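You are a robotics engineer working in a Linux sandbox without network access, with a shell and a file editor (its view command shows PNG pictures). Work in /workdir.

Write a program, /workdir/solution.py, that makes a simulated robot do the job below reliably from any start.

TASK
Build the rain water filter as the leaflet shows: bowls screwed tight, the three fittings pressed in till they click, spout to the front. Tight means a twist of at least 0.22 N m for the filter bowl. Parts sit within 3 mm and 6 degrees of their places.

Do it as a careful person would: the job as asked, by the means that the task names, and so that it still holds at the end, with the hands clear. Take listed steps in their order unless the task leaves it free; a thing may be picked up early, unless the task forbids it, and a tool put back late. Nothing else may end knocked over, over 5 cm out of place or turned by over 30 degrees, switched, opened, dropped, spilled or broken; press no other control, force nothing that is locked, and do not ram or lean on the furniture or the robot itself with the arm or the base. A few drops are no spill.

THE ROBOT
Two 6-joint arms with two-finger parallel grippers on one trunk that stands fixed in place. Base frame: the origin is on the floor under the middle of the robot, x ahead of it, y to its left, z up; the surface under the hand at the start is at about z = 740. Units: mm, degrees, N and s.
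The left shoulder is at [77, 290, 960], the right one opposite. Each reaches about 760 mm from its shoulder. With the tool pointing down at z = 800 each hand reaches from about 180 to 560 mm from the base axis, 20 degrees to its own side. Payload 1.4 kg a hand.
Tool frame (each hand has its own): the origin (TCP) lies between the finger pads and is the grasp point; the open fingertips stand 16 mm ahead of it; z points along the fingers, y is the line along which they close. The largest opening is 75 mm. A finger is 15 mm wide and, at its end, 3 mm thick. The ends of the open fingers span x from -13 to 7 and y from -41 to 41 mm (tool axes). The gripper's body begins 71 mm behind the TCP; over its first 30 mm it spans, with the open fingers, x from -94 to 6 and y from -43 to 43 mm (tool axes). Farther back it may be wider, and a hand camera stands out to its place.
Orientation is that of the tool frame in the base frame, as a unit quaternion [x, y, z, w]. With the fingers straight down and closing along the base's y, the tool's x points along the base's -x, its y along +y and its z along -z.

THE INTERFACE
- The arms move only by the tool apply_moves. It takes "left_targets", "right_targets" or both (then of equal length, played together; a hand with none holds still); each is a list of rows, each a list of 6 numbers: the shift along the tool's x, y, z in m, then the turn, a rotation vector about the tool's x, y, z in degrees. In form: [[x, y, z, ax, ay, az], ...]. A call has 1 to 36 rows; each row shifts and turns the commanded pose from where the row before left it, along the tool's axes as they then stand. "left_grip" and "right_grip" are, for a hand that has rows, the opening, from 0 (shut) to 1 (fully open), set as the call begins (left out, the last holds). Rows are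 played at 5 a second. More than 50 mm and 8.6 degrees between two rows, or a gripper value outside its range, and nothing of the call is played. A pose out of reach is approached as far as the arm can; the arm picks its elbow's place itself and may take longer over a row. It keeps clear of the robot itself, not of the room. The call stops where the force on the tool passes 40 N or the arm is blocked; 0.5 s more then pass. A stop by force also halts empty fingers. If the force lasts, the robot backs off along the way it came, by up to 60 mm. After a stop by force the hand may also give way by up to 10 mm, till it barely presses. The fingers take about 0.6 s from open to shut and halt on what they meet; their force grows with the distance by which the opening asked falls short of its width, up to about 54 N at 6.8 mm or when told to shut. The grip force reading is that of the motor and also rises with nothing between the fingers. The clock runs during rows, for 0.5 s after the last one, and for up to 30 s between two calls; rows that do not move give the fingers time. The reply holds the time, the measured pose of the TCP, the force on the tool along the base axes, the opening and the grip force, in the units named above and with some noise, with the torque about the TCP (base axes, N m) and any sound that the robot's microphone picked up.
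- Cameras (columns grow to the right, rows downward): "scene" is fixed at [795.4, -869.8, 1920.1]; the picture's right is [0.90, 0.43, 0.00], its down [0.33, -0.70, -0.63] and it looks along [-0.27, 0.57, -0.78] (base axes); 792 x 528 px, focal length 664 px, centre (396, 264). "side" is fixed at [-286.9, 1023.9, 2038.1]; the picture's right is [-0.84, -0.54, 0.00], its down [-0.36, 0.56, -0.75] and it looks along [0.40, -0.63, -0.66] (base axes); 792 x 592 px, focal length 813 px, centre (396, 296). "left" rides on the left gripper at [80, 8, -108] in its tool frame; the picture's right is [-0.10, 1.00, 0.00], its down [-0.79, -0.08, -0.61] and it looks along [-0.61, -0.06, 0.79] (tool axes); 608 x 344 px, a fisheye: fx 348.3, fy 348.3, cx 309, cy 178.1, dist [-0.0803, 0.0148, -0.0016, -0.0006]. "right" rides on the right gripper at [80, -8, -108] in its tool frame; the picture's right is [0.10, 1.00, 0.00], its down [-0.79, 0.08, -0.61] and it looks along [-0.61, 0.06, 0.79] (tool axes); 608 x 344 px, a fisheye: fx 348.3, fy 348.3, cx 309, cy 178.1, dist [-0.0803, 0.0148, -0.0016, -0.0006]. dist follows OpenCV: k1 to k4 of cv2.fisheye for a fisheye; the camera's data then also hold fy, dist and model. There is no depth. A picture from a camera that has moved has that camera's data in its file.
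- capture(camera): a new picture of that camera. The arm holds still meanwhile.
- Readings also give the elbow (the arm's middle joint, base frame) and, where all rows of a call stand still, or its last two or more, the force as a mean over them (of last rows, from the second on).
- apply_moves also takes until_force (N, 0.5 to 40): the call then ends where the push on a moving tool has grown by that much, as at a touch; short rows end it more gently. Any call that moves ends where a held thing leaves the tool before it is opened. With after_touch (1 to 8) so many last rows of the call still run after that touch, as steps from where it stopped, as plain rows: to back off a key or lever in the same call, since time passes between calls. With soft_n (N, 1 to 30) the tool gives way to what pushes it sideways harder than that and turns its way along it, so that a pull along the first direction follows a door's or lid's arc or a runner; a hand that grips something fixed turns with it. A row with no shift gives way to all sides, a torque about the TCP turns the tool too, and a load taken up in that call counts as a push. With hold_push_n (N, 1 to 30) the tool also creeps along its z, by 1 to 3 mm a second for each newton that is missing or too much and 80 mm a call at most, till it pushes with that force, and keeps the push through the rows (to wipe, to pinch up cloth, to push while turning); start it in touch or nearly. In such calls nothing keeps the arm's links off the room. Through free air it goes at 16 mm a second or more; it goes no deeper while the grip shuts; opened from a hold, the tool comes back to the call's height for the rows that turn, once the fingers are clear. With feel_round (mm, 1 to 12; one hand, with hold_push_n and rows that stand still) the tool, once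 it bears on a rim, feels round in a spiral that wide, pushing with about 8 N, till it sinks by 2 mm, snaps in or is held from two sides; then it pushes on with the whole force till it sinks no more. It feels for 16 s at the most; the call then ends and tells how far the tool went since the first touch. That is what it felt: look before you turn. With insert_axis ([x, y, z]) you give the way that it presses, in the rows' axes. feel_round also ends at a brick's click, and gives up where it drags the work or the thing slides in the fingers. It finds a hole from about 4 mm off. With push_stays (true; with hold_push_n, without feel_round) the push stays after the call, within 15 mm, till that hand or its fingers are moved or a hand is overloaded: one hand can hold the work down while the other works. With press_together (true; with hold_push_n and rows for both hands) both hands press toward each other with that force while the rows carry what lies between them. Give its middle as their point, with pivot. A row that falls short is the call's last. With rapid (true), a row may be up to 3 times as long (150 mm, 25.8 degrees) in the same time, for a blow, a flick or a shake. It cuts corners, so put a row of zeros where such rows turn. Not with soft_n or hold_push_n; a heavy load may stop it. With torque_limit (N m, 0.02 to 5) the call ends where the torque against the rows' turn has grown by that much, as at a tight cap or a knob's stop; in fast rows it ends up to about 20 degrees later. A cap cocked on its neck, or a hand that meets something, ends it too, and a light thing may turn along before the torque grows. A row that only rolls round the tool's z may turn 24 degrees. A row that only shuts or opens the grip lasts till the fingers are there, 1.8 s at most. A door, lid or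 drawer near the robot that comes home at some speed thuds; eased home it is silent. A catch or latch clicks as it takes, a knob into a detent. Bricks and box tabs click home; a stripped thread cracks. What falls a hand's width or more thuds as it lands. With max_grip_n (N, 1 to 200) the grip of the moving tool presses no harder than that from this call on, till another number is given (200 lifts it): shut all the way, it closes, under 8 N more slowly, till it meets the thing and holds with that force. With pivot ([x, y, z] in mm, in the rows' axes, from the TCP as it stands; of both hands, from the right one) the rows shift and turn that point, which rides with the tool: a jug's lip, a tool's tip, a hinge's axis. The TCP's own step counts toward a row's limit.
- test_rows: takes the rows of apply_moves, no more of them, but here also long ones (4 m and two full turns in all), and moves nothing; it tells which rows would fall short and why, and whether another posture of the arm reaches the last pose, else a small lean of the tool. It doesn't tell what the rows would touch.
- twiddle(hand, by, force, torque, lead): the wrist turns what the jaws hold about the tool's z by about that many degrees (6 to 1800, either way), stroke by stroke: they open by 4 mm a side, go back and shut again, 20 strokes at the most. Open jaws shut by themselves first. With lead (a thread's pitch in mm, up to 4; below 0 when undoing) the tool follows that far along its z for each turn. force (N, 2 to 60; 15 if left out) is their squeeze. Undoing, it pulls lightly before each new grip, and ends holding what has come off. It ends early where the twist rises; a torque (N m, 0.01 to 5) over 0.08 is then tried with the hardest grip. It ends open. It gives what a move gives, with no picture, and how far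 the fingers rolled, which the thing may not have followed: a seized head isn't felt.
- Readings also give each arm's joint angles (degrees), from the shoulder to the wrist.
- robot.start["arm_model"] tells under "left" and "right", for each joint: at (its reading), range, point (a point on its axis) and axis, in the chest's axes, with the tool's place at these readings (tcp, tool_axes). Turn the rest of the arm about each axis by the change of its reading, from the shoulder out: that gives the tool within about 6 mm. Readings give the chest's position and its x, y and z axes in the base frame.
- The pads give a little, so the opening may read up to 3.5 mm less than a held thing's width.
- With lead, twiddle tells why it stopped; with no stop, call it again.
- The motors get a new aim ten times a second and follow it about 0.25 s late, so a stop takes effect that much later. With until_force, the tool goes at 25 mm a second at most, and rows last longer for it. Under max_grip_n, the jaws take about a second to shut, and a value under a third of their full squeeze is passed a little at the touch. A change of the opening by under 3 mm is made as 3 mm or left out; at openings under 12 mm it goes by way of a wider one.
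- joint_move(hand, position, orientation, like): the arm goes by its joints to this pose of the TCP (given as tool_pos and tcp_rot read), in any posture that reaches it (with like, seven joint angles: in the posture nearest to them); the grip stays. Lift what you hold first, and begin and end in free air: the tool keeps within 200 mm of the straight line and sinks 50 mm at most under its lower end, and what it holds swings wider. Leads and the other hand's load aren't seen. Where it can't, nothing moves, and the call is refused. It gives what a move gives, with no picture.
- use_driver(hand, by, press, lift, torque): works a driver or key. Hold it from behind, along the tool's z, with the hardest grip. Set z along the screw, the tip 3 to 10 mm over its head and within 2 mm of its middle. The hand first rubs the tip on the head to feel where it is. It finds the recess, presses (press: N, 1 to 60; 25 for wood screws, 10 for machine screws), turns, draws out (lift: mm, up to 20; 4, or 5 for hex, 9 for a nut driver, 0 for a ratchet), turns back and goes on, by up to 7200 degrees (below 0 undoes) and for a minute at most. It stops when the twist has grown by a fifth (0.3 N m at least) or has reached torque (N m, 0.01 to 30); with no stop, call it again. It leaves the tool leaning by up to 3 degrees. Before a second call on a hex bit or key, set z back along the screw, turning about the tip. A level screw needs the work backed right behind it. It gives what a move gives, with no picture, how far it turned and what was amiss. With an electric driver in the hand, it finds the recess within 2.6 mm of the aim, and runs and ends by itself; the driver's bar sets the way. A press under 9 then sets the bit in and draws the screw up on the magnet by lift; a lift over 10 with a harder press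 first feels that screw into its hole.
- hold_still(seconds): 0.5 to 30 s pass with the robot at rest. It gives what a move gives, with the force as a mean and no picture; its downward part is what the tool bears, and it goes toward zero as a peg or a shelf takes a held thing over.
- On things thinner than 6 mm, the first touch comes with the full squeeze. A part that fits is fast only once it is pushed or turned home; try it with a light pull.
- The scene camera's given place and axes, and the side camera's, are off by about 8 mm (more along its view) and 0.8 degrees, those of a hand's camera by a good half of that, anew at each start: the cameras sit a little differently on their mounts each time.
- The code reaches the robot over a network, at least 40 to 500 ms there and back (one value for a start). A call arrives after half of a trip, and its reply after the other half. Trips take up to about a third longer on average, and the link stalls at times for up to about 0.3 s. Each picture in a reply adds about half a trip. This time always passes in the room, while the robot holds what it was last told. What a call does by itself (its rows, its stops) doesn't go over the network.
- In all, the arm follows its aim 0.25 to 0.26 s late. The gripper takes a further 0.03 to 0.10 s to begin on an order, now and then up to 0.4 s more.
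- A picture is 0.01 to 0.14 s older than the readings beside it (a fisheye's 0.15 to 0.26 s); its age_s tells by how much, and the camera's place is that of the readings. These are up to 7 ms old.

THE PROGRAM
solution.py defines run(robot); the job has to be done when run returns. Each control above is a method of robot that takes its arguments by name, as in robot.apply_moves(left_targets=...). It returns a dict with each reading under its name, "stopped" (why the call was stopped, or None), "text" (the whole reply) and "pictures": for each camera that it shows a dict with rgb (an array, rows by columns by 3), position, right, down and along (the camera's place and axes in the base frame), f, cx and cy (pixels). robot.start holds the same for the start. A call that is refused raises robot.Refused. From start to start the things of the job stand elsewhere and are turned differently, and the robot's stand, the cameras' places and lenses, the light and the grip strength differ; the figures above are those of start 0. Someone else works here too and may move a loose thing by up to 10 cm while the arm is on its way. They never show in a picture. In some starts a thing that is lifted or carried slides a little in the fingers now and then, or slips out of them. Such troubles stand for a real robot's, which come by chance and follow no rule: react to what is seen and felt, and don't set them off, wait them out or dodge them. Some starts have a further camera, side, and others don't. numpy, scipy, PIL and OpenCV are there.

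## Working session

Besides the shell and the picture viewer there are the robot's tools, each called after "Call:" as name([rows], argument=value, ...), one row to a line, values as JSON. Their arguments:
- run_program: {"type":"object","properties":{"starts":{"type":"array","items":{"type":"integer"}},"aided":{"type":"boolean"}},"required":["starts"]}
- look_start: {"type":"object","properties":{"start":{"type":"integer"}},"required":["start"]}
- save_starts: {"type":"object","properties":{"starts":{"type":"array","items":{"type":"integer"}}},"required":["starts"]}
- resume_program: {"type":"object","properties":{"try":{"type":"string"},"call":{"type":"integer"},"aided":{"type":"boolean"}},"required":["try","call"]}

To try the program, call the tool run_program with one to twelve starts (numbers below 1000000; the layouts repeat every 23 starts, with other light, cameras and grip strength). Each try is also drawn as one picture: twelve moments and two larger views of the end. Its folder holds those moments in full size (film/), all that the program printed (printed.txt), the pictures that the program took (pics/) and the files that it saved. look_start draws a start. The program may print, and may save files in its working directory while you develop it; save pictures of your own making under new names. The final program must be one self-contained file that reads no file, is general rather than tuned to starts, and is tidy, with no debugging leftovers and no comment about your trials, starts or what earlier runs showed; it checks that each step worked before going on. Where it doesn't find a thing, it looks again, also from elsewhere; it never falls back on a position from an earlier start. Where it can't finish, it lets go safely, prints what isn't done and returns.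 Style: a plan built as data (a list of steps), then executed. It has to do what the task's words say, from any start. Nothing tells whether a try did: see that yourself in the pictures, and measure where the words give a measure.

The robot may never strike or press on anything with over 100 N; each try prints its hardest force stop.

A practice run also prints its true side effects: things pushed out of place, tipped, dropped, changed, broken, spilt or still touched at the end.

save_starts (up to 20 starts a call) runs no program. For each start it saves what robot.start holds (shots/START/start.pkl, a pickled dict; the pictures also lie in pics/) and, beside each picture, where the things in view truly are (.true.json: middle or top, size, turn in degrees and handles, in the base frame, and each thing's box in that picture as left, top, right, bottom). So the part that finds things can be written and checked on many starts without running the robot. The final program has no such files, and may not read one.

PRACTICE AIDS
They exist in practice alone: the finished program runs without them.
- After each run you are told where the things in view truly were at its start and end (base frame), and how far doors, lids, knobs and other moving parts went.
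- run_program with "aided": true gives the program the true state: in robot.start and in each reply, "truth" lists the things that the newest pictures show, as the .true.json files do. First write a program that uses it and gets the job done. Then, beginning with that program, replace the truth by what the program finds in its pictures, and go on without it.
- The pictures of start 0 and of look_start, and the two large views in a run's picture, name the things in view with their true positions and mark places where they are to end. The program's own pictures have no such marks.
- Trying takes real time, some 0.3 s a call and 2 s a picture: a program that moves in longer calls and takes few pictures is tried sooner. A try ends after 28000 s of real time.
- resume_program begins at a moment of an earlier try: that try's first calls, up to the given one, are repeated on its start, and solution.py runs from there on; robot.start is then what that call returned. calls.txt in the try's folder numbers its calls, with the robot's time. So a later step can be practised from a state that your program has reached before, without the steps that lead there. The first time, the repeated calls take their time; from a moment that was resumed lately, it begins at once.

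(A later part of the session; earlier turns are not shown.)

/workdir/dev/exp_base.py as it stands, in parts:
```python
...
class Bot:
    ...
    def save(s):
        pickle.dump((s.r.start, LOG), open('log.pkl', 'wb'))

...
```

Call:
run_program(starts=[1028,1029,1030,1031,1032,1033,1034])

```text
start 1028: the program ran to its end; ended at 1907 s after 779 calls; force stops 0; side effects: none; picture: runs/049_start1028/film.png
truly, at the start (base frame, mm): rubber seal middle [375.0, 349.0, 759.0], turned -94.0 degrees; pleated cartridge middle [613.0, 250.0, 781.0], turned 0.0 degrees; rubber seal middle [369.0, 259.0, 759.0], turned -94.0 degrees; carbon cartridge middle [565.0, 307.0, 781.0], turned -161.0 degrees; rubber seal middle [363.0, 169.0, 759.0], turned -94.0 degrees; resin cartridge middle [544.0, 397.0, 781.0], turned -172.0 degrees; filter bowl middle [523.0, -262.0, 789.0], turned -90.0 degrees; filter bowl middle [473.0, -419.0, 789.0], turned -112.0 degrees; filter bowl middle [386.0, -326.0, 789.0], turned -70.0 degrees; hose tail middle [417.0, -177.0, 750.0], turned -115.0 degrees; pressure gauge middle [598.0, -110.0, 760.0], turned 22.0 degrees; outlet spout middle [294.0, -229.0, 748.0], turned -105.0 degrees; fittings holder middle [337.0, -137.0, 751.0], turned -79.0 degrees; seal rest middle [369.0, 259.0, 748.0], turned -94.0 degrees
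truly, at the end (base frame, mm): rubber seal middle [490.0, 96.0, 775.0], turned 136.0 degrees; pleated cartridge middle [490.0, 95.0, 813.0], turned -23.0 degrees; rubber seal middle [489.0, 0.0, 775.0], turned -25.0 degrees; carbon cartridge middle [490.0, 0.0, 813.0], turned 157.0 degrees; rubber seal middle [490.0, -95.0, 775.0], turned -135.0 degrees; resin cartridge middle [489.0, -95.0, 813.0], turned 150.0 degrees; filter bowl middle [490.0, 0.0, 827.0], turned -104.0 degrees; filter bowl middle [490.0, 95.0, 827.0], turned -124.0 degrees; filter bowl middle [490.0, -95.0, 827.0], turned -82.0 degrees; hose tail middle [490.0, 207.0, 798.0], turned 87.0 degrees; pressure gauge middle [490.0, 160.0, 794.0], turned -129.0 degrees; outlet spout middle [469.0, -167.0, 800.0], turned -92.0 degrees; seal rest middle [370.0, 260.0, 748.0], turned -94.0 degrees; fittings holder middle [339.0, -137.0, 751.0], turned -78.0 degrees
The filter is built.

start 1029: the program ran to its end; ended at 1827 s after 805 calls; force stops 0; side effects: none; picture: runs/049_start1029/film.png
truly, at the start (base frame, mm): rubber seal middle [335.0, 202.0, 759.0], turned -81.0 degrees; pleated cartridge middle [661.0, 193.0, 781.0], turned 86.0 degrees; rubber seal middle [348.0, 113.0, 759.0], turned -81.0 degrees; carbon cartridge middle [394.0, 397.0, 781.0], turned -59.0 degrees; rubber seal middle [361.0, 24.0, 759.0], turned -81.0 degrees; resin cartridge middle [640.0, 5.0, 781.0], turned 120.0 degrees; filter bowl middle [623.0, -364.0, 768.0], turned 141.0 degrees; filter bowl middle [608.0, -464.0, 789.0], turned -93.0 degrees; filter bowl middle [496.0, -349.0, 789.0], turned -79.0 degrees; hose tail middle [421.0, -479.0, 750.0], turned 79.0 degrees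; pressure gauge middle [427.0, -47.0, 760.0], turned -103.0 degrees; outlet spout middle [443.0, -269.0, 748.0], turned 129.0 degrees; seal rest middle [348.0, 113.0, 748.0], turned -81.0 degrees; fittings holder middle [370.0, -210.0, 751.0], turned -90.0 degrees
truly, at the end (base frame, mm): rubber seal middle [540.0, 45.0, 775.0], turned 137.0 degrees; pleated cartridge middle [539.0, 45.0, 813.0], turned 76.0 degrees; rubber seal middle [540.0, -50.0, 775.0], turned -90.0 degrees; carbon cartridge middle [540.0, -50.0, 813.0], turned -173.0 degrees; rubber seal middle [540.0, -145.0, 775.0], turned -178.0 degrees; resin cartridge middle [540.0, -145.0, 813.0], turned 112.0 degrees; filter bowl middle [540.0, -145.0, 827.0], turned -95.0 degrees; filter bowl middle [540.0, -50.0, 827.0], turned -102.0 degrees; filter bowl middle [540.0, 45.0, 827.0], turned -90.0 degrees; hose tail middle [540.0, 157.0, 798.0], turned -147.0 degrees; pressure gauge middle [540.0, 110.0, 794.0], turned -26.0 degrees; outlet spout middle [519.0, -218.0, 800.0], turned -91.0 degrees; fittings holder middle [370.0, -210.0, 751.0], turned -90.0 degrees; seal rest middle [347.0, 118.0, 748.0], turned -81.0 degrees
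The filter is built.

start 1030: the program ran to its end; ended at 1905 s after 839 calls; force stops 0; side effects: none; picture: runs/049_start1030/film.png
truly, at the start (base frame, mm): rubber seal middle [420.0, 208.0, 759.0], turned -87.0 degrees; pleated cartridge middle [693.0, 340.0, 781.0], turned 172.0 degrees; rubber seal middle [425.0, 118.0, 759.0], turned -87.0 degrees; carbon cartridge middle [456.0, 302.0, 781.0], turned 130.0 degrees; rubber seal middle [430.0, 28.0, 759.0], turned -87.0 degrees; resin cartridge middle [345.0, 114.0, 781.0], turned 12.0 degrees; filter bowl middle [724.0, -279.0, 768.0], turned -122.0 degrees; filter bowl middle [554.0, -376.0, 789.0], turned -54.0 degrees; filter bowl middle [472.0, -280.0, 789.0], turned -97.0 degrees; hose tail middle [328.0, -105.0, 750.0], turned -84.0 degrees; pressure gauge middle [388.0, -485.0, 760.0], turned -137.0 degrees; outlet spout middle [312.0, -216.0, 748.0], turned 80.0 degrees; seal rest middle [425.0, 118.0, 748.0], turned -87.0 degrees; fittings holder middle [370.0, -160.0, 751.0], turned -90.0 degrees
truly, at the end (base frame, mm): rubber seal middle [540.0, -1.0, 775.0], turned -89.0 degrees; pleated cartridge middle [540.0, 95.0, 813.0], turned 149.0 degrees; rubber seal middle [540.0, 94.0, 775.0], turned -6.0 degrees; carbon cartridge middle [540.0, 0.0, 813.0], turned 93.0 degrees; rubber seal middle [540.0, -95.0, 775.0], turned -110.0 degrees; resin cartridge middle [540.0, -95.0, 813.0], turned -21.0 degrees; filter bowl middle [540.0, -95.0, 827.0], turned -148.0 degrees; filter bowl middle [540.0, 95.0, 827.0], turned -65.0 degrees; filter bowl middle [540.0, 0.0, 827.0], turned -109.0 degrees; hose tail middle [540.0, 207.0, 798.0], turned 147.0 degrees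; pressure gauge middle [540.0, 160.0, 794.0], turned 76.0 degrees; outlet spout middle [519.0, -168.0, 800.0], turned -91.0 degrees; fittings holder middle [370.0, -160.0, 751.0], turned -90.0 degrees
The filter is built.

start 1031: the program ran to its end; ended at 1847 s after 816 calls; force stops 0; side effects: none; picture: runs/049_start1031/film.png
truly, at the start (base frame, mm): rubber seal middle [299.0, 40.0, 759.0], turned -86.0 degrees; pleated cartridge middle [329.0, 244.0, 781.0], turned 171.0 degrees; rubber seal middle [305.0, -50.0, 759.0], turned -86.0 degrees; carbon cartridge middle [435.0, 183.0, 781.0], turned -6.0 degrees; rubber seal middle [312.0, -140.0, 759.0], turned -86.0 degrees; resin cartridge middle [531.0, 137.0, 781.0], turned 171.0 degrees; filter bowl middle [610.0, -424.0, 789.0], turned -74.0 degrees; filter bowl middle [463.0, -563.0, 768.0], turned 155.0 degrees; filter bowl middle [421.0, -436.0, 768.0], turned 83.0 degrees; hose tail middle [592.0, -116.0, 750.0], turned -108.0 degrees; pressure gauge middle [367.0, -287.0, 760.0], turned -50.0 degrees; outlet spout middle [244.0, -435.0, 748.0], turned -108.0 degrees; fittings holder middle [320.0, -310.0, 751.0], turned -90.0 degrees; seal rest middle [305.0, -50.0, 748.0], turned -86.0 degrees; leaflet middle [743.0, -128.0, 873.0], turned -92.0 degrees
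truly, at the end (base frame, mm): rubber seal middle [489.0, -55.0, 775.0], turned 44.0 degrees; pleated cartridge middle [490.0, -55.0, 813.0], turned -154.0 degrees; rubber seal middle [491.0, -150.0, 775.0], turned 29.0 degrees; carbon cartridge middle [489.0, -150.0, 813.0], turned -38.0 degrees; rubber seal middle [490.0, -246.0, 775.0], turned 10.0 degrees; resin cartridge middle [490.0, -246.0, 813.0], turned 158.0 degrees; filter bowl middle [490.0, -55.0, 827.0], turned -86.0 degrees; filter bowl middle [490.0, -245.0, 827.0], turned -101.0 degrees; filter bowl middle [490.0, -150.0, 827.0], turned 169.0 degrees; hose tail middle [490.0, 57.0, 798.0], turned -121.0 degrees; pressure gauge middle [490.0, 10.0, 794.0], turned 25.0 degrees; outlet spout middle [469.0, -318.0, 800.0], turned -90.0 degrees; fittings holder middle [320.0, -310.0, 751.0], turned -90.0 degrees
The filter is built.

start 1032: the program ran to its end; ended at 1970 s after 779 calls; force stops 0; side effects: none; picture: runs/049_start1032/film.png
truly, at the start (base frame, mm): rubber seal middle [283.0, 223.0, 759.0], turned -95.0 degrees; pleated cartridge middle [391.0, 273.0, 781.0], turned -79.0 degrees; rubber seal middle [275.0, 133.0, 759.0], turned -95.0 degrees; carbon cartridge middle [386.0, 339.0, 781.0], turned -142.0 degrees; rubber seal middle [267.0, 43.0, 759.0], turned -95.0 degrees; resin cartridge middle [368.0, 462.0, 781.0], turned -100.0 degrees; filter bowl middle [584.0, -276.0, 768.0], turned -88.0 degrees; filter bowl middle [602.0, -405.0, 789.0], turned -54.0 degrees; filter bowl middle [496.0, -340.0, 789.0], turned -73.0 degrees; hose tail middle [380.0, 222.0, 750.0], turned 69.0 degrees; pressure gauge middle [254.0, -364.0, 760.0], turned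 -156.0 degrees; outlet spout middle [267.0, -244.0, 748.0], turned -71.0 degrees; seal rest middle [275.0, 133.0, 748.0], turned -95.0 degrees; fittings holder middle [320.0, -160.0, 751.0], turned -90.0 degrees; leaflet middle [694.0, 21.0, 873.0], turned -84.0 degrees
truly, at the end (base frame, mm): rubber seal middle [490.0, 95.0, 775.0], turned 139.0 degrees; pleated cartridge middle [490.0, 94.0, 813.0], turned -102.0 degrees; rubber seal middle [490.0, 0.0, 775.0], turned -172.0 degrees; carbon cartridge middle [490.0, -1.0, 813.0], turned 127.0 degrees; rubber seal middle [490.0, -95.0, 775.0], turned -180.0 degrees; resin cartridge middle [490.0, -95.0, 813.0], turned -115.0 degrees; filter bowl middle [490.0, -95.0, 827.0], turned -116.0 degrees; filter bowl middle [490.0, 0.0, 827.0], turned -67.0 degrees; filter bowl middle [490.0, 95.0, 827.0], turned -80.0 degrees; hose tail middle [490.0, 207.0, 798.0], turned -166.0 degrees; pressure gauge middle [490.0, 160.0, 794.0], turned 56.0 degrees; outlet spout middle [469.0, -168.0, 800.0], turned -90.0 degrees; fittings holder middle [320.0, -160.0, 751.0], turned -90.0 degrees; seal rest middle [274.0, 139.0, 748.0], turned -95.0 degrees
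The filter is built.

start 1033: the program ran to its end; ended at 1794 s after 802 calls; force stops 0; side effects: none; picture: runs/049_start1033/film.png
truly, at the start (base frame, mm): rubber seal middle [365.0, 104.0, 759.0], turned -79.0 degrees; pleated cartridge middle [516.0, 104.0, 781.0], turned -49.0 degrees; rubber seal middle [382.0, 16.0, 759.0], turned -79.0 degrees; carbon cartridge middle [457.0, 337.0, 781.0], turned -32.0 degrees; rubber seal middle [399.0, -73.0, 759.0], turned -79.0 degrees; resin cartridge middle [486.0, -19.0, 781.0], turned 48.0 degrees; filter bowl middle [660.0, -358.0, 768.0], turned 100.0 degrees; filter bowl middle [613.0, -523.0, 789.0], turned -105.0 degrees; filter bowl middle [515.0, -413.0, 789.0], turned -112.0 degrees; hose tail middle [472.0, -228.0, 750.0], turned -77.0 degrees; pressure gauge middle [447.0, -498.0, 760.0], turned -66.0 degrees; outlet spout middle [382.0, -333.0, 776.0], turned 136.0 degrees; seal rest middle [382.0, 16.0, 748.0], turned -79.0 degrees; fittings holder middle [404.0, -281.0, 751.0], turned -95.0 degrees
truly, at the end (base frame, mm): rubber seal middle [590.0, -4.0, 775.0], turned -133.0 degrees; pleated cartridge middle [590.0, -5.0, 813.0], turned -63.0 degrees; rubber seal middle [589.0, -100.0, 775.0], turned -93.0 degrees; carbon cartridge middle [589.0, -100.0, 813.0], turned -127.0 degrees; rubber seal middle [590.0, -195.0, 775.0], turned 101.0 degrees; resin cartridge middle [591.0, -195.0, 813.0], turned 19.0 degrees; filter bowl middle [590.0, -195.0, 827.0], turned -178.0 degrees; filter bowl middle [590.0, -100.0, 827.0], turned -117.0 degrees; filter bowl middle [590.0, -5.0, 827.0], turned -124.0 degrees; hose tail middle [590.0, 107.0, 798.0], turned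 -160.0 degrees; pressure gauge middle [590.0, 60.0, 794.0], turned -94.0 degrees; outlet spout middle [569.0, -268.0, 800.0], turned -91.0 degrees; fittings holder middle [405.0, -282.0, 751.0], turned -94.0 degrees
The filter is built.

start 1034: the program ran to its end; ended at 2305 s after 1093 calls; force stops 0; side effects: none; picture: runs/049_start1034/film.png
truly, at the start (base frame, mm): rubber seal middle [368.0, 245.0, 759.0], turned -79.0 degrees; pleated cartridge middle [492.0, 21.0, 781.0], turned -26.0 degrees; rubber seal middle [385.0, 157.0, 759.0], turned -79.0 degrees; carbon cartridge middle [494.0, 261.0, 781.0], turned 33.0 degrees; rubber seal middle [401.0, 68.0, 759.0], turned -79.0 degrees; resin cartridge middle [618.0, 313.0, 781.0], turned 173.0 degrees; filter bowl middle [636.0, -270.0, 789.0], turned -97.0 degrees; filter bowl middle [544.0, -421.0, 789.0], turned -72.0 degrees; filter bowl middle [502.0, -298.0, 768.0], turned -174.0 degrees; hose tail middle [473.0, -55.0, 750.0], turned -111.0 degrees; pressure gauge middle [481.0, 102.0, 760.0], turned 124.0 degrees; outlet spout middle [354.0, -236.0, 775.0], turned -33.0 degrees; fittings holder middle [369.0, -153.0, 751.0], turned -93.0 degrees; seal rest middle [385.0, 157.0, 748.0], turned -79.0 degrees
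truly, at the end (base frame, mm): rubber seal middle [590.0, -1.0, 775.0], turned -135.0 degrees; pleated cartridge middle [590.0, 95.0, 813.0], turned -15.0 degrees; rubber seal middle [590.0, 95.0, 775.0], turned -132.0 degrees; carbon cartridge middle [589.0, 0.0, 813.0], turned 18.0 degrees; rubber seal middle [591.0, -95.0, 775.0], turned -91.0 degrees; resin cartridge middle [590.0, -95.0, 813.0], turned 165.0 degrees; filter bowl middle [590.0, 0.0, 827.0], turned -120.0 degrees; filter bowl middle [590.0, 95.0, 827.0], turned -89.0 degrees; filter bowl middle [590.0, -95.0, 827.0], turned 81.0 degrees; hose tail middle [590.0, 207.0, 798.0], turned 131.0 degrees; pressure gauge middle [590.0, 160.0, 794.0], turned 72.0 degrees; outlet spout middle [569.0, -168.0, 800.0], turned -90.0 degrees; fittings holder middle [369.0, -153.0, 751.0], turned -92.0 degrees; seal rest middle [385.0, 156.0, 748.0], turned -79.0 degrees
Trouble: the bowl has shifted in the hand.
The filter is built.
```

```bash
cd /workdir; cmp solution.py dev/final_v1.py && echo same; for d in runs/04[789]_*; do n=$(grep -c Trouble $d/printed.txt); [ $n -gt 0 ] && echo "$d $n"; done; grep -n joint_move runs/048_start1025/calls.txt; ls runs/048_start1025/pics/*.png | sed 's/.*\///' | sort -n | tr '\n' ' ' | cut -c1-1500; echo; grep capture runs/048_start1025/calls.txt | awk '{printf "%s:%s ",NR,$1}'; echo; grep capture runs/047_start1012/calls.txt | awk '{printf "%s:%s ",NR,$1}'; ls runs/047_start1012/pics/*.png | wc -l
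```

```text
same
runs/047_start1012 4
runs/047_start1014 2
runs/047_start1019 1
runs/048_start1021 2
runs/048_start1022 1
runs/048_start1023 2
runs/048_start1024 2
runs/048_start1025 1
runs/049_start1034 1
679:679 1516.3 s joint_move
000_left.png 000_right.png 000_scene.png 000_side.png 004_left.png 006_left.png 009_left.png 012_left.png 014_left.png 017_left.png 020_left.png 022_left.png 025_left.png 027_left.png 030_left.png 034_right.png 036_right.png 039_right.png 041_right.png 044_right.png 046_right.png 049_right.png 051_right.png 054_right.png 056_right.png 060_right.png 072_right.png 083_right.png 087_right.png 097_right.png 110_right.png 115_left.png 124_left.png 138_left.png 140_left.png 143_left.png 150_left.png 167_left.png 169_left.png 172_left.png 183_left.png 197_left.png 199_left.png 202_left.png 213_left.png 230_left.png 232_left.png 235_right.png 238_right.png 246_right.png 250_right.png 261_right.png 264_right.png 266_right.png 275_right.png 298_right.png 300_right.png 399_right.png 401_right.png 411_right.png 413_right.png 431_right.png 433_right.png 529_right.png 531_right.png 540_right.png 553_right.png 555_right.png 651_left.png 654_left.png 665_left.png 699_left.png 702_left.png 706_left.png 724_right.png 727_right.png 739_right.png 741_right.png 743_right.png 745_right.png 747_right.png 749_right.png 751_right.png 758_right.png 770_right.png 772_right.png 775_right.png 784_right.png 786_right.png 798_right.png 802_left.png 823_right.png 826_right.png 834_right.png 836_right.png 860_right.png 862_right.png 864_right.png 871_right.png 

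1:3 2:5 3:7 4:9 5:11 6:13 7:15 8:17 9:19 10:21 11:23 12:26 13:28 14:30 15:32 16:34 17:36 18:38 19:40 20:42 21:44 22:47 23:56 24:66 25:69 26:77 27:89 28:93 29:101 30:113 31:115 32:117 33:123 34:139 35:141 36:143 37:153 38:166 39:168 40:171 41:180 42:196 43:198 44:201 45:203 46:211 47:214 48:225 49:227 50:229 51:238 52:259 53:261 54:354 55:356 56:366 57:368 58:385 59:387 60:479 61:481 62:489 63:502 64:504 65:596 66:599 67:610 68:643 69:646 70:650 71:667 72:670 73:682 74:684 75:686 76:688 77:690 78:692 79:694 80:700 81:712 82:714 83:717 84:726 85:728 86:740 87:743 88:764 89:767 90:775 91:777 92:800 93:802 94:804 95:811 
1:3 2:5 3:7 4:9 5:11 6:13 7:15 8:17 9:19 10:21 11:23 12:26 13:28 14:30 15:32 16:34 17:36 18:38 19:40 20:42 21:44 22:46 23:49 24:58 25:68 26:70 27:77 28:89 29:91 30:99 31:109 32:111 33:113 34:122 35:138 36:141 37:144 38:152 39:164 40:166 41:169 42:178 43:190 44:193 45:195 46:204 47:224 48:226 49:317 50:320 51:328 52:341 53:344 54:436 55:440 56:449 57:470 58:474 59:569 60:572 61:581 62:592 63:595 64:599 65:615 66:617 67:621 68:623 69:625 70:627 71:629 72:631 73:634 74:643 75:653 76:655 77:657 78:659 79:661 80:664 81:668 82:670 83:672 84:674 85:677 86:681 87:683 88:685 89:687 90:691 91:700 92:711 93:713 94:715 95:722 96:730 97:732 98:744 99:746 100:748 101:750 102:753 103:762 104:774 105:778 109
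```

```bash
cd /workdir; python3 - <<'E'
import glob
from PIL import Image,ImageDraw
def pics(run):return sorted(glob.glob(f'runs/{run}/pics/*.png'),key=lambda f:int(f.split('/')[-1].split('_')[0]))[4:]
A=pics('048_start1025');B=pics('047_start1012')
sel=[('1025',A[k-1]) for k in (71,72,73,74,77,78)]+[('1012',B[k-1]) for k in (66,67,74,80,83,85)]
W=Image.new('RGB',(3*456,4*258))
for i,(n,f) in enumerate(sel):
    im=Image.open(f).convert('RGB').resize((456,258));ImageDraw.Draw(im).text((4,4),n+' '+f.split('/')[-1],fill=(255,255,0));W.paste(im,(i%3*456,i//3*258))
W.save('v/a.png')
E
```

```text
(no output)
```

View /workdir/v/a.png

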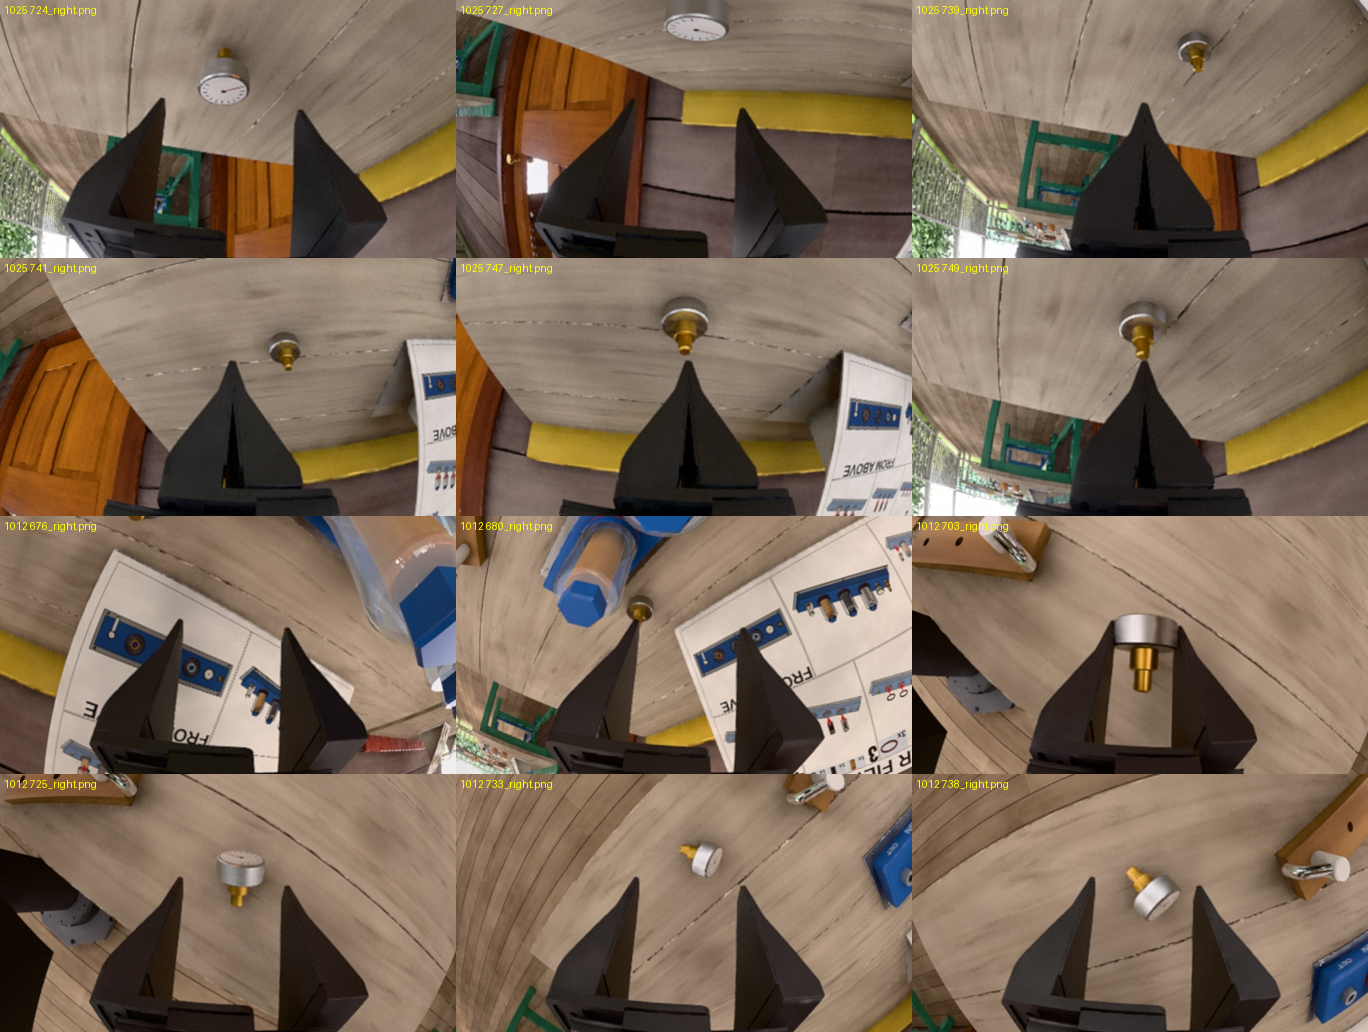

